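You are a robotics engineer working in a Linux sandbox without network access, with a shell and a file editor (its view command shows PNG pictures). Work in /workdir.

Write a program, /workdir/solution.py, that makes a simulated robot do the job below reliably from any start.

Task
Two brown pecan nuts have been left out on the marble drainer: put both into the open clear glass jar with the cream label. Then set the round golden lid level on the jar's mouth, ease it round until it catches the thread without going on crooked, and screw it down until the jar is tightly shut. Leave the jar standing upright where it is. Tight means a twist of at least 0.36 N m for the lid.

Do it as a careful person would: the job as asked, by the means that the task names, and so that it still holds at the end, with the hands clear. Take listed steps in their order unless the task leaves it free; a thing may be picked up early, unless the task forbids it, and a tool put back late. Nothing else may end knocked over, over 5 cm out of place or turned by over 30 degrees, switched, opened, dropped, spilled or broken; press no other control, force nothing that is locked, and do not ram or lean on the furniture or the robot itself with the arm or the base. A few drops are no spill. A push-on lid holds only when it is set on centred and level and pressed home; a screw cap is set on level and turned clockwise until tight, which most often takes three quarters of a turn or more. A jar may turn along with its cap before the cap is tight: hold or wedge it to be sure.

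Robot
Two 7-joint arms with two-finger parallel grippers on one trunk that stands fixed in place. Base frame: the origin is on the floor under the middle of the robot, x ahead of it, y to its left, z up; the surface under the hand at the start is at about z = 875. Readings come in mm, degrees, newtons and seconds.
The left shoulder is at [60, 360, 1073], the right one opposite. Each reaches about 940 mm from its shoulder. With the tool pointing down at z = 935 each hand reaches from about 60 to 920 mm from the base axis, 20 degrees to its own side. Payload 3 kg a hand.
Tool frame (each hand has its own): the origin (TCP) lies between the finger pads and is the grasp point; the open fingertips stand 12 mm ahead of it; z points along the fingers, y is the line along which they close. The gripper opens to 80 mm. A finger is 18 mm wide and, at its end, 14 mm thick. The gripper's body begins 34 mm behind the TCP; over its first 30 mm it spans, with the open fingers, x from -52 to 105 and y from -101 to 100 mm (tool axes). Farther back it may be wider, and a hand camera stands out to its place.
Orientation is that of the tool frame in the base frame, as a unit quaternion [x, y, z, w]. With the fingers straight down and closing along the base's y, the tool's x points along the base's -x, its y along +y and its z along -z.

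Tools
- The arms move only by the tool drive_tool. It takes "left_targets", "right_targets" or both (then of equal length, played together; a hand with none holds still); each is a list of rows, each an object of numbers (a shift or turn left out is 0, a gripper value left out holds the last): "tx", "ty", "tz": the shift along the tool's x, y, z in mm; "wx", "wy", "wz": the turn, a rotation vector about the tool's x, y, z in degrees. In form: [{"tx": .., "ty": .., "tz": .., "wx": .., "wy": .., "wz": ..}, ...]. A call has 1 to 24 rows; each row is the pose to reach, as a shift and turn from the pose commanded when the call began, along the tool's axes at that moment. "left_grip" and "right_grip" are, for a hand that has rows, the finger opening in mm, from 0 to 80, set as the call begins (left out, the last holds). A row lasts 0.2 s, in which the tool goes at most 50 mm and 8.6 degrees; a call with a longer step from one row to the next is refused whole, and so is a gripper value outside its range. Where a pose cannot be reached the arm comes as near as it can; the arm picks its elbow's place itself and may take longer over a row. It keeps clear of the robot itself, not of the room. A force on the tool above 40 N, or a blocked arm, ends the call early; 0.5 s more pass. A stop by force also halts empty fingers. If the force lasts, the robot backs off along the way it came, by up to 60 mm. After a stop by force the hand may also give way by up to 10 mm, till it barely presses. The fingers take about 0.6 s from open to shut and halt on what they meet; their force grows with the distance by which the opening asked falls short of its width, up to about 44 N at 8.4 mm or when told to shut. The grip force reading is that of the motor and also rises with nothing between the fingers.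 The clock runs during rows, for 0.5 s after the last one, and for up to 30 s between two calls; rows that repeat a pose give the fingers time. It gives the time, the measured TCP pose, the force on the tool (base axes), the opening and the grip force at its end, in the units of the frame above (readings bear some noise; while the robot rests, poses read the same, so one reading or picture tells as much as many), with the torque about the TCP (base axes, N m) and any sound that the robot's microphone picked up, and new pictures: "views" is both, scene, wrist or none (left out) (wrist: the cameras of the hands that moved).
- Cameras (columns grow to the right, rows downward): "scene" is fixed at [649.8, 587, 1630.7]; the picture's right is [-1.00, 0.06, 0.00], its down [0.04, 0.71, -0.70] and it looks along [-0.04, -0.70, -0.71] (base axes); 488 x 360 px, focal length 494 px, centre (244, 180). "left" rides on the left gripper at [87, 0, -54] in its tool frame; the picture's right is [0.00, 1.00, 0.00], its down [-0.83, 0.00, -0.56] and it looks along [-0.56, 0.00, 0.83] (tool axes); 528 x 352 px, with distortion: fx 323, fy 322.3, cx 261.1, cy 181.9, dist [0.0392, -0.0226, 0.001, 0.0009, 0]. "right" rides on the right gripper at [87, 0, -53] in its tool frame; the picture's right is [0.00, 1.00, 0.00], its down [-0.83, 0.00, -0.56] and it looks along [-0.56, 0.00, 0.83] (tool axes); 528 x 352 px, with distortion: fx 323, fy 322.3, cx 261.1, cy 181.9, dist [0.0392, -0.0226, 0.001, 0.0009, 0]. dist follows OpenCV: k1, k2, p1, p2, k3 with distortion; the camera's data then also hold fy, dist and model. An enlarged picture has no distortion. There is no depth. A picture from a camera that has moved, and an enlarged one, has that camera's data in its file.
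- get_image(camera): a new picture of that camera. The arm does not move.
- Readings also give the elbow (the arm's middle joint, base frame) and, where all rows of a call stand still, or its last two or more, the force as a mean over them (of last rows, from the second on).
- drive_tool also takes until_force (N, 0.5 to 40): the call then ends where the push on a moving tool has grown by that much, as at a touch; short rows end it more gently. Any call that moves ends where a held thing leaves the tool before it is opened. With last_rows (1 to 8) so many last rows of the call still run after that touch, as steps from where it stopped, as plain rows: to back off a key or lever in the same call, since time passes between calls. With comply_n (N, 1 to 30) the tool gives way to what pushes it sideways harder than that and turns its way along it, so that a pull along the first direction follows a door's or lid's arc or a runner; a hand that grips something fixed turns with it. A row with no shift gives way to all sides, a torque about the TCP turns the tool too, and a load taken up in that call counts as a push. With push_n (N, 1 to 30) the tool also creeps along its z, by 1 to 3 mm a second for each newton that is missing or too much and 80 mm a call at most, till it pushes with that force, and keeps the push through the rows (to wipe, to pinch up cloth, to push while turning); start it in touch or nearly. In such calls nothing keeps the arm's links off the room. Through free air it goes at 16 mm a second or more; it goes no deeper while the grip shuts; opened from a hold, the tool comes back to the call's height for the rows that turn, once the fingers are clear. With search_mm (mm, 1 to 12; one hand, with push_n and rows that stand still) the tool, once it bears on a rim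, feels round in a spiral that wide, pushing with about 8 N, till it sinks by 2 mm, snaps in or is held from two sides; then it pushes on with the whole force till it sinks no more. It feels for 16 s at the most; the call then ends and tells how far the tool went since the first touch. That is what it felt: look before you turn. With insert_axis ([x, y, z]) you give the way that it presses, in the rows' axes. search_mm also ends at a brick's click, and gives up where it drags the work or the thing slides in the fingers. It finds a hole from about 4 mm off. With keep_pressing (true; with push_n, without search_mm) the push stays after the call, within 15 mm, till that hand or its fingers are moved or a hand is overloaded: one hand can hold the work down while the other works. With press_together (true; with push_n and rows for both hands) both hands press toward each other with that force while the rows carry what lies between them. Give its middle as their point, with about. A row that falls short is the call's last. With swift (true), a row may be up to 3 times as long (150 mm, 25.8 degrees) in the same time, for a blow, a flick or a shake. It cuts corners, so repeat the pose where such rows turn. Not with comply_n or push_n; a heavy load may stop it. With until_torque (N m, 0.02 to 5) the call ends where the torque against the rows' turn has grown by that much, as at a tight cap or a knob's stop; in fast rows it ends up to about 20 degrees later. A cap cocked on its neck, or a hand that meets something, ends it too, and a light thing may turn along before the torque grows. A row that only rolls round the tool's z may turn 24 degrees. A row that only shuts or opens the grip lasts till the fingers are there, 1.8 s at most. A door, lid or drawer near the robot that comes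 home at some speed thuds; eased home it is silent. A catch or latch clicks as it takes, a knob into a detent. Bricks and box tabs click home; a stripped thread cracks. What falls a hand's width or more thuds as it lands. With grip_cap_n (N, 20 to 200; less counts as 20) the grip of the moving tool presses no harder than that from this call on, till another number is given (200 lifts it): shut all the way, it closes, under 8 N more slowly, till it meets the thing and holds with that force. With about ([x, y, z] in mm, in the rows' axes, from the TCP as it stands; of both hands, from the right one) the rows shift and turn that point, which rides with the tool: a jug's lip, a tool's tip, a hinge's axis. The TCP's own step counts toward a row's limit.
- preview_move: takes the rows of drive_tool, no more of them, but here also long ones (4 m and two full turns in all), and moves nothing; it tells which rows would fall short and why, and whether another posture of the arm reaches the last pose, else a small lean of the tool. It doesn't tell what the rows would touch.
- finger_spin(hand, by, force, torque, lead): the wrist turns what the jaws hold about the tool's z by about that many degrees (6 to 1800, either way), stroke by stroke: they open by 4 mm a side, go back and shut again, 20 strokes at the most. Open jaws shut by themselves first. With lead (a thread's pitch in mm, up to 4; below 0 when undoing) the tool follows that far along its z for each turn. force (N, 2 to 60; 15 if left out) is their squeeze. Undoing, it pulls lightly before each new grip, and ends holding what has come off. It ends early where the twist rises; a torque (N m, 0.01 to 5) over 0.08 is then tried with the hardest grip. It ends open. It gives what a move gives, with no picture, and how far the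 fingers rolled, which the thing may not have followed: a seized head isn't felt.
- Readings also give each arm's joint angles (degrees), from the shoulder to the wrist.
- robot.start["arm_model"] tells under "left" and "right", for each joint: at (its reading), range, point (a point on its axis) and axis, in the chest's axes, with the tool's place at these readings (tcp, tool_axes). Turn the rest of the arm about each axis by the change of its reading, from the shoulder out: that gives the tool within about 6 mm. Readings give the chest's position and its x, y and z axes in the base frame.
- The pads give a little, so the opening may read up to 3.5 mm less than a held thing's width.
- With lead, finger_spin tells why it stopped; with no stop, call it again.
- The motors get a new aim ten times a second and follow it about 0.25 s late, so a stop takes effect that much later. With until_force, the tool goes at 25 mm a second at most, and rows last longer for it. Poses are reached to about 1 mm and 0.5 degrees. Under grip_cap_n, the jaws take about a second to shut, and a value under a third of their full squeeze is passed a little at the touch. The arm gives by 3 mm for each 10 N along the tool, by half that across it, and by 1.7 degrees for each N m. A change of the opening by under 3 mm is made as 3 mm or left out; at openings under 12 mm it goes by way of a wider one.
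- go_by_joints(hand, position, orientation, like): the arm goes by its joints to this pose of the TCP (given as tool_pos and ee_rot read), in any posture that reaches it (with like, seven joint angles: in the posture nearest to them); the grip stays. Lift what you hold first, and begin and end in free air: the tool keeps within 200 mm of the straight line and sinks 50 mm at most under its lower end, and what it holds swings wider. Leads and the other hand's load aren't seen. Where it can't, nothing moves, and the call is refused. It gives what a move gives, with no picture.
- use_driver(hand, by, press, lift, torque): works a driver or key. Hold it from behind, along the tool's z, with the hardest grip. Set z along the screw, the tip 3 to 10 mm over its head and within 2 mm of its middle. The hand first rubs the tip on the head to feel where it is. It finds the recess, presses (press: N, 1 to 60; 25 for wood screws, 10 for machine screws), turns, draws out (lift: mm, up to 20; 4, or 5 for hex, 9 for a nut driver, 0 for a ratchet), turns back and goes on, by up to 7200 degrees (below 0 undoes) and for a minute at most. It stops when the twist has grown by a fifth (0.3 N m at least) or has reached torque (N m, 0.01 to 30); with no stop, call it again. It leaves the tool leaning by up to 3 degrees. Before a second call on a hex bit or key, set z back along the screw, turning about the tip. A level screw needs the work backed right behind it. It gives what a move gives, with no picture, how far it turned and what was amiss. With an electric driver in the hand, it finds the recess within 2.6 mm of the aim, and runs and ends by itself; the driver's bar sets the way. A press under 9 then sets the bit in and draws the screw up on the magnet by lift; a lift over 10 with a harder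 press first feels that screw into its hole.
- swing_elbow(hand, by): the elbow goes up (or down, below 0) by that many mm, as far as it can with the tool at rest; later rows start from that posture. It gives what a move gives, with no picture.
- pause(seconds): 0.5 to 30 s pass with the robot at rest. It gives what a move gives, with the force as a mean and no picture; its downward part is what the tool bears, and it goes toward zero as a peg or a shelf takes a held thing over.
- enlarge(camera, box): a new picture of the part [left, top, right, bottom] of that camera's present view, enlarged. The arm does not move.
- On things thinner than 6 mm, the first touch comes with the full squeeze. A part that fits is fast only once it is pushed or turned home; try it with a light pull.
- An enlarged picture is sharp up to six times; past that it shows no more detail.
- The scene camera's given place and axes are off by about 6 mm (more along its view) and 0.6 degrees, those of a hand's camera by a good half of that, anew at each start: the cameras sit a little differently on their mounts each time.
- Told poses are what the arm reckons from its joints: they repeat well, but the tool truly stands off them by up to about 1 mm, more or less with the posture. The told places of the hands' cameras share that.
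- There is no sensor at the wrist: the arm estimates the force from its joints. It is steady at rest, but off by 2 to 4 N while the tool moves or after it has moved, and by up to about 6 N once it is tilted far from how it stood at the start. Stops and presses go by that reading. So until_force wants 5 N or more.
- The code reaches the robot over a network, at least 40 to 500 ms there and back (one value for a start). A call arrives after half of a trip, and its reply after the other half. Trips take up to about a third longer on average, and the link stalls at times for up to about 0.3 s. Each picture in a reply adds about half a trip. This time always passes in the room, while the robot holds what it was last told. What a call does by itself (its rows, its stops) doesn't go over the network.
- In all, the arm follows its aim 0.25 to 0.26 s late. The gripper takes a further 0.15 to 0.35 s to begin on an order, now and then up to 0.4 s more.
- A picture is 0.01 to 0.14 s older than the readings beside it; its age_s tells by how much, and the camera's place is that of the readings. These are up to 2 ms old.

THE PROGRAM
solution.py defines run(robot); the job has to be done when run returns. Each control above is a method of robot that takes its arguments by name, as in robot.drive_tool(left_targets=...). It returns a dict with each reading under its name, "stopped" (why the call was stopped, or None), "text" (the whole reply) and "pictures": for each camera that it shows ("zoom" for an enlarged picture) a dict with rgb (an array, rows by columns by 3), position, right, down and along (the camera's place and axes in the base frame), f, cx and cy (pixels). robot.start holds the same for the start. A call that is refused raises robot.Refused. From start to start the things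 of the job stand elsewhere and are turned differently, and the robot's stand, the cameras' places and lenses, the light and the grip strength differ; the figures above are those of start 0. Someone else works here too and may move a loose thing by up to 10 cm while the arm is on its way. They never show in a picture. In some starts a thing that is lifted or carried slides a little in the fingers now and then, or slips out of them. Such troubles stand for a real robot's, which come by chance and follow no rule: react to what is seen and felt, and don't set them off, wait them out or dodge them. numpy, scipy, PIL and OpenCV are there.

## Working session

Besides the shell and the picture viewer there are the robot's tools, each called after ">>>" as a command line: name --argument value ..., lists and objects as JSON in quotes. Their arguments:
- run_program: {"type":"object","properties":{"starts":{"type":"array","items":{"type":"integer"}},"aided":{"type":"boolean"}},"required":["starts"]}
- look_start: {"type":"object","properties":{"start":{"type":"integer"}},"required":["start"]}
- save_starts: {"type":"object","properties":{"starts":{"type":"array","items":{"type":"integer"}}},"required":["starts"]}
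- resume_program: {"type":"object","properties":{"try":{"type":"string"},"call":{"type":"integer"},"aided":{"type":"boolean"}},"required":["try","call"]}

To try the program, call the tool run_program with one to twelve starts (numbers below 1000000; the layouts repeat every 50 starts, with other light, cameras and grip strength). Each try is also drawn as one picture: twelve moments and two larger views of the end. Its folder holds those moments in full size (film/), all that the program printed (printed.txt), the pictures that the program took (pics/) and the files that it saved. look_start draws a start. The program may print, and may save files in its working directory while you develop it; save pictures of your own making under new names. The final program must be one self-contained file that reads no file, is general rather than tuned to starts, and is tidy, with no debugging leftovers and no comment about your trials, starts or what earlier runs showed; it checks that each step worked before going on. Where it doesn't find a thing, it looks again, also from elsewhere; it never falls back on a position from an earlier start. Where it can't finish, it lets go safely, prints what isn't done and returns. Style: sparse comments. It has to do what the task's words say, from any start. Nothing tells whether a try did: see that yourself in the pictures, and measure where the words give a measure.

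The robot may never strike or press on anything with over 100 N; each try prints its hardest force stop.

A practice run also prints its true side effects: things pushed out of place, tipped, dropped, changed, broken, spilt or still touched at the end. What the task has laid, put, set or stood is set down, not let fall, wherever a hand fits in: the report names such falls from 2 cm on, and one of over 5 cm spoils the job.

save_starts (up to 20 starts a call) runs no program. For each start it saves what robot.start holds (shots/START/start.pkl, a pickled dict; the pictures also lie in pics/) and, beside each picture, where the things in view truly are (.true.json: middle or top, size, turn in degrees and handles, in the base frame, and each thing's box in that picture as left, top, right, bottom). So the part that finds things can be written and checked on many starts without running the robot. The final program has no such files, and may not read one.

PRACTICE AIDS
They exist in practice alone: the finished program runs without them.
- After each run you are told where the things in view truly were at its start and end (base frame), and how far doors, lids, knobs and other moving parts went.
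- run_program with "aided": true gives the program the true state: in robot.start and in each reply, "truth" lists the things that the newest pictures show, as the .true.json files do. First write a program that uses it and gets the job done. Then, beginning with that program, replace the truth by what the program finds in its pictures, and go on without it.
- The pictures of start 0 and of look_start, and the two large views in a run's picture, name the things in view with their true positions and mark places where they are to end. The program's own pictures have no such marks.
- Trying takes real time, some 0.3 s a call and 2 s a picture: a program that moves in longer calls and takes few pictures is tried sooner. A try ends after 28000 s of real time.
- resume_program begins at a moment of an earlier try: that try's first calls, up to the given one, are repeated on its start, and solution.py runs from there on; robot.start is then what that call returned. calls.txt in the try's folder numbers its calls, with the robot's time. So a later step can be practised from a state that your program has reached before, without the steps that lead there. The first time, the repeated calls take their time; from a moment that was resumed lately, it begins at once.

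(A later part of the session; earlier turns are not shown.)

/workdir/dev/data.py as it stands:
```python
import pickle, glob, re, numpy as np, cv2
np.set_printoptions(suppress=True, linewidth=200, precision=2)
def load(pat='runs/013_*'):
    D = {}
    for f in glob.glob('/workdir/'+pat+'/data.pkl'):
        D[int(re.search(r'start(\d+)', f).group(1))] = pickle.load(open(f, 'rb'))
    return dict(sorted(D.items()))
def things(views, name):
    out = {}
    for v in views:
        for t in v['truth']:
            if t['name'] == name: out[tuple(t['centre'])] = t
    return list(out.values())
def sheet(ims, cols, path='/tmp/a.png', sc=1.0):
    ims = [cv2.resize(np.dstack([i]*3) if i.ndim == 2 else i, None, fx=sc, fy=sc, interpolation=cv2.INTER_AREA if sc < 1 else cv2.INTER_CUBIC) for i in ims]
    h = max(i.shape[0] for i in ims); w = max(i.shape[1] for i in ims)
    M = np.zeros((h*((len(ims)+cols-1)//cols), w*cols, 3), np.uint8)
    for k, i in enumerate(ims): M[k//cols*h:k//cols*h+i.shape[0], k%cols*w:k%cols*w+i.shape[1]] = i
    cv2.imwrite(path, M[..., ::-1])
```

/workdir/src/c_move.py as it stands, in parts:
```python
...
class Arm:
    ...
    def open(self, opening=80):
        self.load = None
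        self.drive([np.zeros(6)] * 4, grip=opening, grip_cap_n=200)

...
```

```bash
cd /workdir && cat src/d_job.py; cat dev/harness.py; cat dev/sub.py; cat dev/kin.py
```

```text
# ---------------------------------------------------------------- the job

class Job:
    def __init__(self, robot):
        self.link = Link(robot)
        self.arms = [Arm(self.link, "left"), Arm(self.link, "right")]
        self.corner = self.jar = self.lid = self.taken_at = None
        self.nuts = []
        self.nuts_in = 0
        self.lid_on = self.tight = False

    def other(self, arm):
        return self.arms[1 - self.arms.index(arm)]

    # Finding things

    def area(self):
        return COUNTER if self.corner is None else np.array(DRAINER) + self.corner[:2, None]

    def look(self, arm):
        """Take a picture and note what it shows; gives the view and the things seen in it."""
        view = arm.look()
        if self.corner is None:
            self.corner = find_cloth_corner(view)
        jar = find_ring(view, self.area())
        if jar and self.jar and arm.calibrated and apart(jar.centre, self.jar.centre) < 5:
            jar = fit(view, replace(jar, axes=self.jar.axes), [3, 3, 1, 0.1, 0.1, 0], (3,))
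        lid = find_lid(view, self.area()) if arm.load != "lid" else None
        self.jar, self.lid = jar or self.jar, lid or self.lid
        nuts = [nut for nut in find_nuts(view, self.area())
                if all(apart(nut.centre, t.centre) > JAR_R for t in (self.jar, lid) if t)]
        older = [old for old in self.nuts if all(apart(old.centre, n.centre) > 20 for n in nuts)]
        self.nuts = (sorted(nuts, key=lambda n: -n.seen) + older)[:2 - self.nuts_in]
        return view, [thing for thing in (jar, lid, *nuts) if thing]

    def search(self, what, found, arms=None):
        """Look from one place after another until found() holds."""
        for x, y, z, yaw in LOOKOUTS:
            for arm in arms or self.arms:
                if found():
                    return
                self.travel(arm, Pose(np.array([x, y * arm.side, z], float), -yaw * arm.side))
                self.look(arm)
        if not found():
            raise Setback(f"{what} could not be found")

    def over_jar(self, arm, pose):
        """Bring the tool over the jar, following it if it has been moved; gives the last view."""
        for _ in range(6):
            self.search("the jar", lambda: self.jar, [arm] if arm.load else None)
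            yaw = np.clip(pose.yaw, *arm.yaw_range(self.jar.centre))
            goal = replace(pose, yaw=yaw).at(at_height(self.jar.centre, pose.position[2]))
            self.travel(arm, goal)
            view, things = self.look(arm)
            if not any(thing.kind == "ring" for thing in things):
                self.jar = None
            elif apart(self.jar.centre, arm.position) < 15:
                return view
        raise Setback("the jar could not be reached")

    def get_ready(self):
        self.search("the jar or the cloth", lambda: self.corner is not None and self.jar)
        for arm in self.arms:
            if not arm.calibrated:
                views = [self.over_jar(arm, Pose(UP * (CARRY_Z + 15), -yaw * arm.side))
                         for yaw in (170, 85, 0)]
                mount, ring = calibrate(views, self.jar)
                if ring.seen < 0.7 or np.abs(mount[:3]).max() > 16:
                    raise Setback(f"the {arm.name} camera's views of the jar disagree")
                arm.mount, arm.calibrated, self.jar = mount, True, ring

    # Moving about

    def obstacles(self, but=None):
        blocks = []
        if self.corner is not None:
            blocks += [block(*(np.array(ranges) + self.corner[:, None])) for ranges in FIXTURES]
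        if self.jar:
            top = RIM_Z + 8 * self.lid_on
            blocks += [column(self.jar.centre, JAR_R, RIM_Z - 20), column(self.jar.centre, LID_R + 1, top)]
        if self.lid and self.lid is not but:
            blocks.append(column(self.lid.centre, LID_R, self.lid.centre[2] + LID_H / 2))
        for nut in self.nuts:
            if nut is not but:
                blocks += [column(nut.centre + along * nut.axes[:, 0], NUT_AXES[1], TABLE_Z + 25)
                           for along in (-9, 0, 9)]
        return blocks

    def park(self, arm):
        spot = Pose(np.array([330.0, 440.0 * arm.side, 1200.0]))
        if arm.sideways:
            arm.move(arm.pose.at_z(1150))
            arm.change_posture(spot, UPRIGHT_JOINTS)
        elif np.linalg.norm(arm.position - spot.position) > 20:
            self.route(arm, spot)

    def travel(self, arm, goal, **options):
        self.park(self.other(arm))
        if arm.sideways:
            self.park(arm)
        self.route(arm, goal, **options)

    def route(self, arm, goal, **options):
        """Go to a pose above the things, by a way that keeps clear of those along the wall."""
        self.rise(arm)
        start = arm.pose
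        hand, blocks = box_points(HAND + finger_boxes(80)), self.obstacles()
        room = min(12, *(clearance(pose.place(hand), blocks) - 1 for pose in (start, goal)))
        for limit in (np.inf, -110, -150):
            way = [goal]
            if np.isfinite(limit):
                way = [pose.at(np.minimum(pose.position, [self.corner[0] + limit, np.inf, np.inf]))
                       for pose in (start, goal)] + way
            poses = [pose for a, b in zip([start] + way, way) for pose in a.steps_to(b, 15, 8)]
            if all(clearance(pose.place(hand), blocks) >= room for pose in poses):
                return arm.move(*way, **options)
        raise Setback("no clear way was found")

    def rise(self, arm):
        if arm.position[2] < CARRY_Z - 6:
            pose = arm.pose
            arm.move(pose.at_z(CARRY_Z) if pose.position[2] > RIM_Z else pose.back_to(CARRY_Z), stride=20)

    # Picking up

    def plan_grasp(self, thing):
        """Choose the arm, pose and opening that keep the hand best clear of everything else."""
        if thing.kind == "lid":
            ways = [(yaw, 80, 0.0) for yaw in range(0, 360, 15)]
        else:
            ways = [(thing.yaw + quarter * 90 + off, 62 if quarter % 2 else 46,
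                     0.4 * abs(off) + 9 * (quarter % 2))
                    for quarter in range(4) for off in (0, -6, 6, -12, 12)]
        choices = []
        for arm in self.arms:
            low, high = arm.yaw_range(thing.centre)
            for yaw, opening, cost in ways:
                yaw = (yaw - low) % 360 + low
                for lean in (0, 6, 12, 18, 24, -8, -16):
                    slope = np.radians(lean)
                    z = TABLE_Z + 3 + FINGERTIP * np.cos(slope) + 9 * abs(np.sin(slope))
                    pose = Pose(at_height(thing.centre, z), yaw, lean)
                    if yaw <= high and arm.stretch(pose) < 680:
                        effort = 0.015 * abs(yaw - arm.pose.yaw) + 0.01 * apart(arm.position, thing.centre)
                        effort += 0.02 * max(0, -arm.side * thing.centre[1])
                        choices.append((cost + effort + abs(lean) * (0.6 if thing.kind == "lid" else 0.3),
                                        arm, pose, opening))
        best, blocks = (np.inf,), self.obstacles(but=thing)
        for cost, arm, pose, opening in sorted(choices, key=lambda choice: choice[0]):
            if cost >= best[0]:
                break
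            hand = box_points(HAND + finger_boxes(opening))
            room = min(clearance(pose.back(way).place(hand), blocks) for way in (0, 45, 90, 140))
            cost += 2.5 * max(0, 14 - room)
            if room > 1 and cost < best[0]:
                best = (cost, arm, pose, opening)
        if len(best) == 1:
            raise Setback(f"there is no room to take the {thing.kind}")
        return best[1:]

    def look_again(self, arm, thing):
        _, things = self.look(arm)
        same = [t for t in things if t.kind == thing.kind]
        found = min(same, key=lambda t: apart(t.centre, thing.centre), default=None)
        if found is None or apart(found.centre, thing.centre) > 20:
            self.nuts = [nut for nut in self.nuts if nut is not thing]
            self.lid = None if self.lid is thing else self.lid
            raise Setback(f"the {thing.kind} is no longer where it was")
        return found

    def pick(self, thing):
        """Take a nut or the lid and lift it; gives the arm, and the thing's centre in the tool frame."""
        for _ in range(4):
            arm, grasp, opening = self.plan_grasp(thing)
            hover = grasp.back_to(CARRY_Z)
            self.travel(arm, hover, grip=opening)
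            thing = self.look_again(arm, thing)
            chosen, grasp, wanted = self.plan_grasp(thing)
            if chosen is arm and wanted == opening and abs(grasp.yaw - hover.yaw) < 20:
                break
        else:
            raise Setback(f"no steady way to take the {thing.kind} was found")
        self.travel(arm, grasp.back_to(CARRY_Z))
        if arm.feel(grasp.back(45)) > 4:
            raise Setback(f"the hand met something above the {thing.kind}")
        found = self.look_again(arm, thing)
        if apart(found.centre, thing.centre) > 6:
            raise Setback(f"the {thing.kind} has been moved")
        grasp = grasp.at(at_height(found.centre, grasp.position[2]))
        arm.settle(grasp.back(45))
        if arm.feel(grasp) > 5:
            raise Setback(f"the hand met something beside the {thing.kind}")
        arm.shut(200 if thing.kind == "lid" else 20)
        self.nuts = [nut for nut in self.nuts if nut is not found]
        self.lid = None if thing.kind == "lid" else self.lid
        least, most = (63, 71) if thing.kind == "lid" else (16, 42)
        if not least < arm.width < most:
            arm.open(opening)
            raise Setback(f"the fingers missed the {thing.kind}")
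        arm.load, self.taken_at = thing.kind, arm.pose
        held = (found.centre - arm.position) @ arm.axes * [1, 0, 1]
        self.rise(arm)
        return arm, held

    # The nuts

    def count_nuts(self, arm):
        """Look straight down into the jar."""
        for _ in range(3):
            self.search("the jar", lambda: self.jar)
            pose = Pose(np.zeros(3), np.clip(arm.pose.yaw, *arm.yaw_range(self.jar.centre)), -18)
            self.travel(arm, pose.at(at_height(self.jar.centre, RIM_Z + 160) - pose.place(CAMERA)), grip=80)
            view, things = self.look(arm)
            if not any(thing.kind == "ring" for thing in things):
                self.jar = None
            elif apart(view.position, self.jar.centre) < 12:
                points = plane(around(self.jar.centre, JAR_R), TABLE_Z + 16, 1.0)
                inside = np.linalg.norm((points - self.jar.centre)[..., :2], axis=-1) < JAR_R - 2
                area = np.sum(view.from_above(view.nut_colour(), points) * inside)
                share = area / (np.pi * NUT_AXES[0] * NUT_AXES[1])
                self.nuts_in = int(share > 0.45) + int(share > 1.4)
                return share
        raise Setback("the inside of the jar could not be seen")

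    def put_nut_in(self):
        self.search("a nut", lambda: self.nuts and self.jar)
        arm, _ = self.pick(min(self.nuts, key=lambda nut: apart(nut.centre, self.jar.centre)))
        self.over_jar(arm, Pose(UP * CARRY_Z, arm.pose.yaw))
        above = Pose(at_height(self.jar.centre, CARRY_Z), arm.pose.yaw)
        arm.settle(above)
        if arm.feel(above.at_z(RIM_Z + FINGERTIP + 3)) > 5:
            raise Setback("the nut did not enter the jar's mouth")
        arm.open(arm.width + 12)
        before = self.nuts_in
        self.count_nuts(arm)
        if self.nuts_in <= before:
            raise Setback("the nut is not in the jar")

    # The lid

    def seat(self):
        return self.jar.centre + (SEATED_Z - TABLE_Z - RING_H) * self.jar.normal

    def set_lid_on(self):
        self.search("the lid", lambda: self.lid and self.jar)
        arm, held = self.pick(self.lid)
        held_axes = self.taken_at.axes.T @ turn(0, 0, self.taken_at.yaw)
        for _ in range(3):
            view = self.over_jar(arm, arm.pose.at_z(CARRY_Z))
            lid = fit(view, Thing("lid", arm.pose.place(held), arm.axes @ held_axes), [3, 1, 3, 1, 4, 0])
            if lid.seen < 0.15:
                raise Setback("the lid has shifted too far in the fingers")
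            print('   inhand', _err(self.link, lid), between(UP, lid.normal), [t['tilt'] for t in _truth(self.link, 'lid')], between(UP, self.jar.normal))
            held, held_axes = (lid.centre - arm.position) @ arm.axes, arm.axes.T @ lid.axes
            axes = turn(*between(lid.normal, self.jar.normal)) @ arm.axes
            seated = arm.pose_of(self.seat() - axes @ held, axes)
            arm.settle(seated.at(seated.position + 18 * self.jar.normal))
            arm.feel(seated.at(seated.position - 4 * self.jar.normal))
            print('   seat', arm.position - seated.position, [(t['centre'], t['tilt']) for t in _truth(self.link, 'lid')])
            if arm.position[2] < seated.position[2] + 3.5:
                arm.open()
                self.lid_on = True
                self.rise(arm)
                self.check_lid(arm)
                return
        raise Setback("the lid did not drop onto the jar's neck")

    def check_lid(self, arm):
        """See that the lid sits level on the jar's neck; gives the lid."""
        view = arm.look()
        lid = fit(view, Thing("cap", self.seat(), self.jar.axes), [3, 3, 1, 0.3, 0.3, 0], (5, 3, 2))
        if lid.seen < 0.6:
            lid = find_cap(view, self.area(), self.jar.axes)
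        print('   check_lid', arm.name, arm.position, lid and (_err(self.link, lid), lid.centre, between(self.jar.normal, lid.normal)))
        if lid is None:
            self.lid_on = False
            raise Setback("the lid is not on the jar")
        return lid

    def hold_jar(self, arm):
        """Take the jar by its sides, with the hand's camera tipped back from the lid."""
        self.park(self.other(arm))
        self.park(arm)
        x, y, _ = self.jar.centre
        back = np.clip(x - 350, 55, 90)
        pose = Pose(np.array([x - back, y + 80 * arm.side, 1150]), -180 * arm.side, -94)
        arm.change_posture(pose, SIDEWAYS_JOINTS)
        arm.move(pose.at([x - back, y, 1050]), grip=80)
        for z, gap in ((HOLD_Z, back), (HOLD_Z, 40), (HOLD_Z, 8)):
            lid = self.check_lid(arm)
            if apart(lid.centre, self.jar.centre) > 8:
                self.jar = replace(self.jar, centre=at_height(lid.centre, self.jar.centre[2]))
                raise Setback("the jar has been moved")
            x, y, _ = lid.centre + (z - lid.centre[2]) * self.jar.normal
            arm.settle(pose.at([arm.position[0], y, arm.position[2]]))
            if arm.feel(pose.at([x - gap, y, z])) > 4:
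                raise Setback("the holding hand met something")
        arm.shut(200)
        if not 73 < arm.width < 79.3:
            raise Setback("the fingers missed the jar")

    def screw_lid_down(self):
        arm = self.arms[0 if self.jar.centre[1] > 0 else 1]
        holder = self.other(arm)
        self.hold_jar(holder)
        low, high = arm.yaw_range(self.jar.centre)
        low, high = max(low, -180 * arm.side - 40), min(high, -180 * arm.side + 40)
        above = Pose(at_height(self.jar.centre, 1100), -180 * arm.side)
        self.route(arm, above, grip=80)
        arm.move(above.at_z(CARRY_Z + 10), stride=20)
        lid = self.check_lid(arm)
        axes = turn(*between(UP, self.jar.normal)) @ Pose(np.zeros(3), high).axes
        grasp = arm.pose_of(at_height(lid.centre, SEATED_Z + 6), axes)
        arm.settle(grasp.back(25))
        if arm.feel(grasp) > 4:
            raise Setback("the fingers met the lid")
        turned = 0.0
        while turned < 900:
            arm.shut(200)
            if not 63 < arm.width < 71:
                raise Setback("the fingers missed the lid")
            rest = arm.read("wrist_torque")[2]
            rows = [[0, 0, 0, 0, 0, angle] for angle in np.linspace(0, high - low, 17)[1:]]
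            free = arm.drive(rows, push_n=6, until_torque=0.35)
            twist = arm.read("wrist_torque")[2] - rest
            _slog(self, arm, 'stroke', rest)
            while not free and twist < 0.7 and arm.pose.yaw > low + 2:
                arm.drive([[0, 0, 0, 0, 0, 3]] * 3)
                twist = arm.read("wrist_torque")[2] - rest
                _slog(self, arm, 'step', rest)
            turned += high - arm.pose.yaw
            grasp = grasp.at(at_height(grasp.position, min(grasp.position[2], arm.position[2] + 0.5)))
            arm.open()
            if twist >= 0.7:
                print('   turned', turned)
                break
            arm.move(grasp)
            arm.settle(grasp)
        else:
            raise Setback("the lid turns without getting tight")
        arm.move(grasp.at_z(CARRY_Z + 10), stride=15)
        self.check_lid(arm)
        arm.move(grasp.at_z(1120))
        self.tight = True

    # Letting go

    def let_go(self):
        """Set down what is held, and get the hands clear."""
        for arm in sorted(self.arms, key=lambda arm: arm.sideways):
            if arm.load:
                self.travel(arm, self.taken_at.back_to(CARRY_Z))
                arm.feel(self.taken_at)
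                arm.open(min(80, arm.width + 20))
            elif arm.width < 79 and arm.position[2] > RIM_Z - 50:
                arm.open()
            if not arm.sideways:
                self.rise(arm)
            elif arm.position[2] < 1000:
                arm.move(arm.pose.at(np.maximum(arm.position - [60, 0, 0], [350, -np.inf, 0])), stride=6)

    def steps_left(self):
        steps = [(not all(arm.calibrated for arm in self.arms), "finding the jar", self.get_ready),
                 (self.nuts_in < 2, "putting the nuts into the jar", self.put_nut_in),
                 (not self.lid_on, "setting the lid on", self.set_lid_on),
                 (not self.tight, "screwing the lid tight", self.screw_lid_down)]
        return [(name, step) for due, name, step in steps if due]


def run(robot):
    job = Job(robot)
    setbacks = 0
    while job.steps_left() and setbacks < 10:
        name, step = job.steps_left()[0]
        try:
            step()
        except Setback as setback:
            setbacks += 1
            print(f"While {name}: {setback}.")
            job.let_go()
    job.let_go()
    left = [name for name, _ in job.steps_left()]
    print("Not done: " + ", ".join(left) + "." if left else "Both nuts are in the jar and its lid is tight.")


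# ---- development harness
import pickle as _pk, time as _tm
np.set_printoptions(suppress=True, precision=1, linewidth=220)
_LOG = []
_NAMES = {'ring': 'biscuit jar', 'lid': 'lid', 'cap': 'lid', 'nut': 'pecan nut'}
def _truth(link, name):
    return [t for t in (link.readings.get('truth') or []) if t.get('name') == name]
def _err(link, thing):
    T = _truth(link, _NAMES[thing.kind])
    if not T: return '%s@%s(%.2f)' % (thing.kind, thing.centre, thing.seen)
    t = min(T, key=lambda t: apart(t['centre'], thing.centre))
    e = thing.centre - t['centre'] - (np.array([0, 0, 39]) if thing.kind == 'ring' else 0)
    s = '%s%s(%.2f)' % (thing.kind, e if thing.kind in ('lid', 'cap') else e[:2], thing.seen)
    if thing.kind == 'nut': s += 'y%.0f' % ((thing.yaw - t['yaw'] + 90) % 180 - 90)
    return s + (' !!!' if np.hypot(*e[:2]) > 12 else '')
_call = Link.call
_WHERE = {}
def _c(self, name, **kw):
    r = _call(self, name, **kw)
    self.n = getattr(self, 'n', 0) + 1
    notes = [l for l in r['text'].split('\n') if not l.startswith(('left_', 'right_', 'chest', 'time', 'left joints', 'right joints', 'picture', 'truth'))]
    if name != 'get_image' and (notes or r.get('stopped')): print('   #%d t=%s' % (self.n, r.get('time')), name, [n[:140] for n in notes])
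    if name == 'get_image':
        h = kw['camera']
        _LOG.append(dict(n=self.n, hand=h, pic=r['pictures'][h], truth=r.get('truth'), pos=self.readings[h+'_tool_pos'], rot=self.readings[h+'_ee_rot'], width=self.readings[h+'_grip_width']))
    return r
Link.call = _c
_look = Job.look
def _l(self, arm):
    view, things = _look(self, arm)
    _LOG[-1].update(mount=arm.mount.copy(), load=arm.load, corner=self.corner)
    p = arm.pose
    print('#%d t=%s look %s %s y%.0f l%.0f w%.0f:' % (self.link.n, self.link.readings['time'], arm.name[0], p.position.round(), p.yaw, p.lean, arm.width), *[_err(self.link, t) for t in things])
    return view, things
Job.look = _l
def _wrap(cls, name, show):
    f = getattr(cls, name)
    def g(self, *a, **k):
        r = f(self, *a, **k)
        print('  ', name, show(self, r, *a))
        return r
    setattr(cls, name, g)
_wrap(Job, 'get_ready', lambda s, r: ([arm.mount[:3] for arm in s.arms], _err(s.link, s.jar), between(UP, s.jar.normal)))
def _slog(s, arm, tag, rest):
    g = s.other(arm)
    print('  ', tag, arm.position, 'y%.0f' % arm.pose.yaw, 'F', arm.read('force'), 'Tz %.2f rest %.2f hold %.2f' % (arm.read('wrist_torque')[2], rest, g.read('wrist_torque')[2]),
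          [(t['centre'], t['yaw'], t['tilt']) for n in ('lid', 'biscuit jar') for t in _truth(s.link, n)])
_wrap(Job, 'plan_grasp', lambda s, r, t: (r[0].name, r[1].position, round(r[1].yaw), r[1].lean, r[2], 'room %.1f' % clearance(r[1].place(box_points(HAND + finger_boxes(r[2]))), s.obstacles(but=t))))
_wrap(Job, 'count_nuts', lambda s, r, arm: (s.nuts_in, round(float(r), 2)))
_wrap(Arm, 'shut', lambda s, r, f: (s.name, s.position, s.width, float(s.read('finger_force'))))
_run = run
def run(robot):
    import io, contextlib
    t = _tm.process_time(); w = _tm.time(); out = io.StringIO()
    try:
        with contextlib.redirect_stdout(out): _run(robot)
    finally:
        open('log.txt', 'w').write(out.getvalue())
        for l in out.getvalue().split('\n'):
            if l[:1].isalpha() or 'turned' in l: print(l[:200])
        print('cpu %.1f wall %.0f' % (_tm.process_time() - t, _tm.time() - w))
        _pk.dump(_LOG, open('data.pkl', 'wb'))
def sub(path, a, b):
    path='/workdir/'+path
    s=open(path).read(); assert s.count(a)==1, (path, a, s.count(a)); open(path,'w').write(s.replace(a,b))
A='src/a_head.py'; B='src/b_see.py'; C='src/c_move.py'; J='src/d_job.py'; H='dev/harness.py'
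import numpy as np, pickle
from scipy.spatial.transform import Rotation as Rot
from scipy.optimize import least_squares
np.set_printoptions(suppress=True, linewidth=200)
st = pickle.load(open('/workdir/shots/0/start.pkl','rb'))
def fk(h, q):
    m = st['arm_model'][h]; R = np.eye(3); t = np.zeros(3); pts = []
    for a, p, q0, qi in zip(m['axis'], m['point'], m['at'], q):
        p = np.array(p); pts.append(R@p+t)
        Q = Rot.from_rotvec(np.array(a)/np.linalg.norm(a)*np.radians(qi-q0)).as_matrix()
        t = t + R@(p-Q@p); R = R@Q
    c = np.array([0,0,1073.])
    return R@np.array(m['tcp'])+t+c, R@np.array(m['tool_axes']).T, np.array(pts)+c
def ik(h, p, R, q0):
    lo, hi = np.array(st['arm_model'][h]['range']).T
    def f(q):
        a, B, _ = fk(h, q)
        return np.r_[a-p, 200*Rot.from_matrix(B@R.T).as_rotvec(), 0.3*((q-(lo+hi)/2)/(hi-lo)*2)**3, 0.002*(q-q0)]
    s = least_squares(f, np.clip(q0, lo+1, hi-1), bounds=(lo, hi))
    return s.x, np.linalg.norm(s.fun[:6])
def side(psi):
    z = np.array([np.cos(np.radians(psi)), np.sin(np.radians(psi)), 0]); x = np.array([0,0,1.])
    return np.c_[x, np.cross(z, x), z]
if __name__ == '__main__':
    rng = np.random.default_rng(0)
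    for psi in (0, -30, -60, -90):
      for J in ([440,-150],[440,150],[520,0],[600,-150],[600,150]):
        R = side(psi); p = np.r_[J, 938]-12*R[:,2]
        sols = []
        for q0 in ([20,0,20,130,100,70,-100],[20,0,20,130,-100,70,60],[20,0,20,130,0,-10,0],[20,0,20,130,100,70,60],[20,0,20,130,-100,70,-100]):
            q, e = ik('left', p, R, np.array(q0,float))
            if e < 0.5 and not any(np.abs(q-s).max()<25 for s in sols): sols.append(q)
        for q in sols:
            P = fk('left', q)[2]
            print(psi, J, q.round(), 'elbow', P[3].round(), 'wrist', P[4].round())
```

```bash
cd /workdir && ls runs/ && cat dev/shots.py && python3 - <<'E'
import pickle
st = pickle.load(open('/workdir/shots/0/start.pkl','rb'))
print(st['arm_model'])
E
cat runs/017_start4/log.txt | head -120
```

```text
002_start1
003_start5
004_start5
005_start5
006_start5
007_start5
008_start5
009_start5
010_start5
011_start5
012_start5
013_start0
013_start1
013_start10
013_start11
013_start15
013_start17
013_start19
013_start2
013_start3
013_start4
013_start6
013_start8
014_start7
015_start0
015_start10
016_start1
017_start14
017_start15
017_start19
017_start2
017_start3
017_start4
017_start7
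017_start9
import sys, pickle, numpy as np, cv2
sys.path.insert(0,'/workdir/dev')
from data import sheet
run=sys.argv[1]; ns=[int(a) for a in sys.argv[4:]]
L=pickle.load(open(f'/workdir/runs/{run}/data.pkl','rb'))
ims=[]
for e in L:
    if not ns or e['n'] in ns:
        im=e['pic']['rgb'].copy(); cv2.putText(im,'#%d'%e['n'],(4,16),0,0.6,(255,255,0),2); ims.append(im)
sheet(ims,int(sys.argv[2]),'/tmp/a.png',float(sys.argv[3]))
{'left': {'at': [2.75, -25.17, 4.18, 122.51, 1.79, 82.61, 6.27], 'range': [[-164.0, 164.0], [-99.0, 99.0], [-164.0, 164.0], [6.0, 174.0], [-164.0, 164.0], [-33.0, 179.0], [-209.0, 119.0]], 'point': [[60.0, 360.0, 0.0], [60.0, 360.0, 0.0], [-74.2, 366.4, 286.0], [-0.1, 356.9, 321.0], [388.6, 311.3, 353.3], [388.6, 311.3, 353.3], [476.1, 301.7, 246.3]], 'axis': [[0.0, 0.0, -1.0], [0.0479, 0.9989, 0.0], [0.4248, -0.0204, -0.9051], [0.1138, 0.993, 0.031], [-0.9857, 0.1089, 0.1288], [0.1098, 0.994, 0.0001], [0.0002, -0.0001, 1.0]], 'slides': [False, False, False, False, False, False, False], 'tcp': [476.1, 301.7, 146.3], 'tool_axes': [[-1.0, 0.0006, 0.0002], [0.0006, 1.0, 0.0001], [-0.0002, 0.0001, -1.0]]}, 'right': {'at': [12.99, -10.69, 6.32, 97.87, 1.2, 92.69, 19.3], 'range': [[-164.0, 164.0], [-99.0, 99.0], [-164.0, 164.0], [6.0, 174.0], [-164.0, 164.0], [-33.0, 179.0], [-209.0, 119.0]], 'point': [[60.0, -360.0, 0.0], [60.0, -360.0, 0.0], [2.9, -373.2, 310.5], [79.3, -346.2, 325.7], [437.1, -219.4, 426.6], [437.1, -219.4, 426.6], [520.3, -190.3, 319.7]], 'axis': [[0.0, 0.0, 1.0], [-0.2249, 0.9744, 0.0], [-0.1808, -0.0417, 0.9826], [-0.3289, 0.9441, -0.0204], [0.9429, 0.3295, 0.0481], [-0.3299, 0.944, 0.0005], [0.0009, 0.0008, -1.0]], 'slides': [False, False, False, False, False, False, False], 'tcp': [520.4, -190.2, 219.7], 'tool_axes': [[-1.0, 0.0006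, -0.0009], [0.0006, 1.0, 0.0008], [0.0009, 0.0008, -1.0]]}}
#3 t=5.4 look l [ 450.   -1. 1230.] y-0 l-0 w80: ring[-0.7  3.3](1.00) lid[-4.4  3.6  0.2](0.89) nut[-4.6  5.8](0.89)y-2 nut[-5.8  2.3](1.00)y-0
#6 t=12.9 look l [ 530.   47. 1040.] y-170 l-0 w80: ring[ 2.4 -2.4](1.00)
#8 t=17.0 look l [ 532.   42. 1039.] y-85 l0 w80: ring[3.7 0.9](1.00) lid[ 2.8  1.6 -0.1](0.92)
#10 t=21.3 look l [ 534.   44. 1040.] y0 l0 w80: ring[0.7 2.5](1.00) lid[-3.9  3.6 -0.2](0.94) nut[-5.   1.7](1.00)y-1
#14 t=32.6 look r [ 532.   44. 1039.] y170 l-0 w80: ring[-1.   0.8](1.00)
#16 t=36.8 look r [ 530.   44. 1041.] y85 l0 w80: ring[-0.6  1.5](0.94)
#18 t=41.0 look r [ 529.   46. 1040.] y-0 l0 w80: ring[0.4 0.7](1.00) lid[2.1 0.8 0. ](0.94) nut[3.3 1.4](0.99)y-2
   get_ready ([array([-2.3,  1.3, -1.6]), array([ 0.2, -2.3,  1.9])], 'ring[-0.5  0.7](0.98)', array([0.1, 1.5, 0. ]))
   plan_grasp ('right', array([776.3,  72.4, 892.6]), 54, 24, 46, 'room 3.0')
#20 t=45.0 look r [ 742.   25. 1024.] y55 l24 w46: nut[-1.4  0. ](0.92)y5
   plan_grasp ('right', array([771.6,  71. , 892.6]), 61, 24, 46, 'room 2.2')
#23 t=52.5 look r [763.  55. 933.] y61 l24 w46:
While putting the nuts into the jar: the nut is no longer where it was.
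   plan_grasp ('right', array([ 616.4, -241.2,  890. ]), 55, 0, 46, 'room 92.9')
#27 t=60.5 look r [ 616. -242. 1024.] y56 l0 w46: nut[-1.5  0.4](0.85)y2
   plan_grasp ('right', array([ 619.5, -246.6,  890. ]), 59, 0, 46, 'room 91.9')
#30 t=67.2 look r [ 620. -247.  935.] y59 l0 w46: nut[-1.2  0.2](0.83)y4
   shut ('right', array([ 619.5, -247.2,  890. ]), 21.3, 18.0)
#35 t=79.5 look r [ 527.   45. 1025.] y59 l0 w21: ring[-0.6  0.5](1.00) lid[-2.1  0.9  0.2](0.46) nut[-2.4  0.2](0.97)y2
   #39 t=86.9 drive_tool ['heard: thud']
#42 t=90.7 look r [ 563.  102. 1064.] y59 l-18 w80: ring[-0.4  1. ](1.00) lid[-2.   1.7  0.3](0.58) nut[-2.4  0.7](0.96)y1
   count_nuts (1, 1.05)
   plan_grasp ('left', array([770.6,  71.7, 892.2]), 45, 18, 46, 'room 5.7')
While putting the nuts into the jar: the right hand was stopped on its way.
   plan_grasp ('left', array([770.6,  71.7, 892.2]), 45, 18, 46, 'room 5.7')
#45 t=101.2 look l [ 740.   42. 1025.] y45 l18 w46: nut[ 0.1 -0.9](0.92)y4
   plan_grasp ('left', array([773.1,  70.1, 892.6]), 60, 24, 46, 'room 2.8')
#48 t=108.9 look l [765.  54. 934.] y60 l24 w46: nut[ 0.9 -0.5](0.86)y6
   shut ('left', array([773.7,  70.1, 893.2]), 21.1, 18.0)
#53 t=121.0 look l [ 530.   45. 1024.] y58 l0 w21: ring[1.4 0.2](0.94) lid[-0.5 -0.4  0.2](0.51)
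#61 t=132.9 look l [ 567.  100. 1065.] y58 l-18 w80: ring[ 1.1 -0.7](0.92) lid[-0.6 -0.3  0.3](0.65)
   count_nuts (2, 2.09)
   plan_grasp ('left', array([699.4, -20.3, 890. ]), 60, 0, 80, 'room 36.5')
#63 t=135.9 look l [ 699.  -21. 1026.] y60 l0 w80: lid[-0.  -0.3  0.2](0.92)
   plan_grasp ('left', array([700. , -20.3, 890. ]), 60, 0, 80, 'room 37.0')
#66 t=142.5 look l [700. -20. 936.] y60 l0 w80: lid[ 0.9 -0.4  0.1](0.93)
   shut ('left', array([701.4, -20.3, 890.1]), 66.9, 26.1)
#74 t=157.5 look l [ 531.   44. 1025.] y58 l-0 w67: ring[ 1.4 -0.8](0.60)
   inhand lid[ 1.2  0.5 -0.5](0.32) [ 0.  -0.1  0. ] [0] [0.1 1.6 0. ]
   #77 t=162.8 drive_tool ["stopped in row 3 (left hand): the force on the tool changed by as much as was asked; the commanded pose now lies on the row's line, as far a"]
   seat [ 0.3 -0.4  7.9] [([530.0, 42.0, 991.0], 1)]
#80 t=165.6 look l [ 532.   43. 1025.] y58 l-1 w67: ring[ 1.2 -0.7](0.56)
   inhand lid[ 1.8  0.7 -0.9](0.33) [0.6 0.8 0. ] [1] [0.1 1.6 0. ]
   #82 t=170.0 drive_tool ["stopped in row 4 (left hand): the force on the tool changed by as much as was asked; the commanded pose now lies on the row's line, as far a"]
   seat [ 0.6 -0.3 -1.1] [([531.0, 42.0, 983.0], 1)]
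   check_lid left [ 531.3   42.9 1024.9] ('cap[ 0.9 -0.3 -0.5](0.94)', array([531.9,  42.7, 982.5]), array([ 0.,  0., -0.]))
   check_lid right [ 441.3   42.6 1049.7] ('cap[-2.3  0.5 -0.7](0.94)', array([528.7,  43.5, 982.3]), array([ 0. , -0.1, -0. ]))
   check_lid right [438.   43.1 945.5] ('cap[-0.1  0.8 -1.5](0.89)', array([530.9,  43.8, 981.5]), array([ 0.1, -0.2, -0. ]))
   check_lid right [489.   43.9 944.9] ('cap[-0.5  0.9 -1.2](0.94)', array([530.5,  43.9, 981.8]), array([-0.1, -0.1,  0. ]))
   shut ('right', array([521.9,  43.8, 945.2]), 79.4, 26.1)
While screwing the lid tight: the fingers missed the jar.
```

```bash
cd /workdir && python3 dev/shots.py 017_start4 3 1.0 3 20 23 42 48 74 && ls runs/017_start4 runs/017_start4/film; cat dev/data.py
```

```text
runs/017_start4:
calls.txt
data.pkl
film
film.png
log.txt
pics
printed.txt
solution.py

runs/017_start4/film:
00_0s.png
01_17s.png
02_31s.png
03_53s.png
04_74s.png
05_85s.png
06_102s.png
07_116s.png
08_138s.png
09_164s.png
10_183s.png
11_207s.png
import pickle, glob, re, numpy as np, cv2
np.set_printoptions(suppress=True, linewidth=200, precision=2)
def load(pat='runs/013_*'):
    D = {}
    for f in glob.glob('/workdir/'+pat+'/data.pkl'):
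        D[int(re.search(r'start(\d+)', f).group(1))] = pickle.load(open(f, 'rb'))
    return dict(sorted(D.items()))
def things(views, name):
    out = {}
    for v in views:
        for t in v['truth']:
            if t['name'] == name: out[tuple(t['centre'])] = t
    return list(out.values())
def sheet(ims, cols, path='/tmp/a.png', sc=1.0):
    ims = [cv2.resize(np.dstack([i]*3) if i.ndim == 2 else i, None, fx=sc, fy=sc, interpolation=cv2.INTER_AREA if sc < 1 else cv2.INTER_CUBIC) for i in ims]
    h = max(i.shape[0] for i in ims); w = max(i.shape[1] for i in ims)
    M = np.zeros((h*((len(ims)+cols-1)//cols), w*cols, 3), np.uint8)
    for k, i in enumerate(ims): M[k//cols*h:k//cols*h+i.shape[0], k%cols*w:k%cols*w+i.shape[1]] = i
    cv2.imwrite(path, M[..., ::-1])
```

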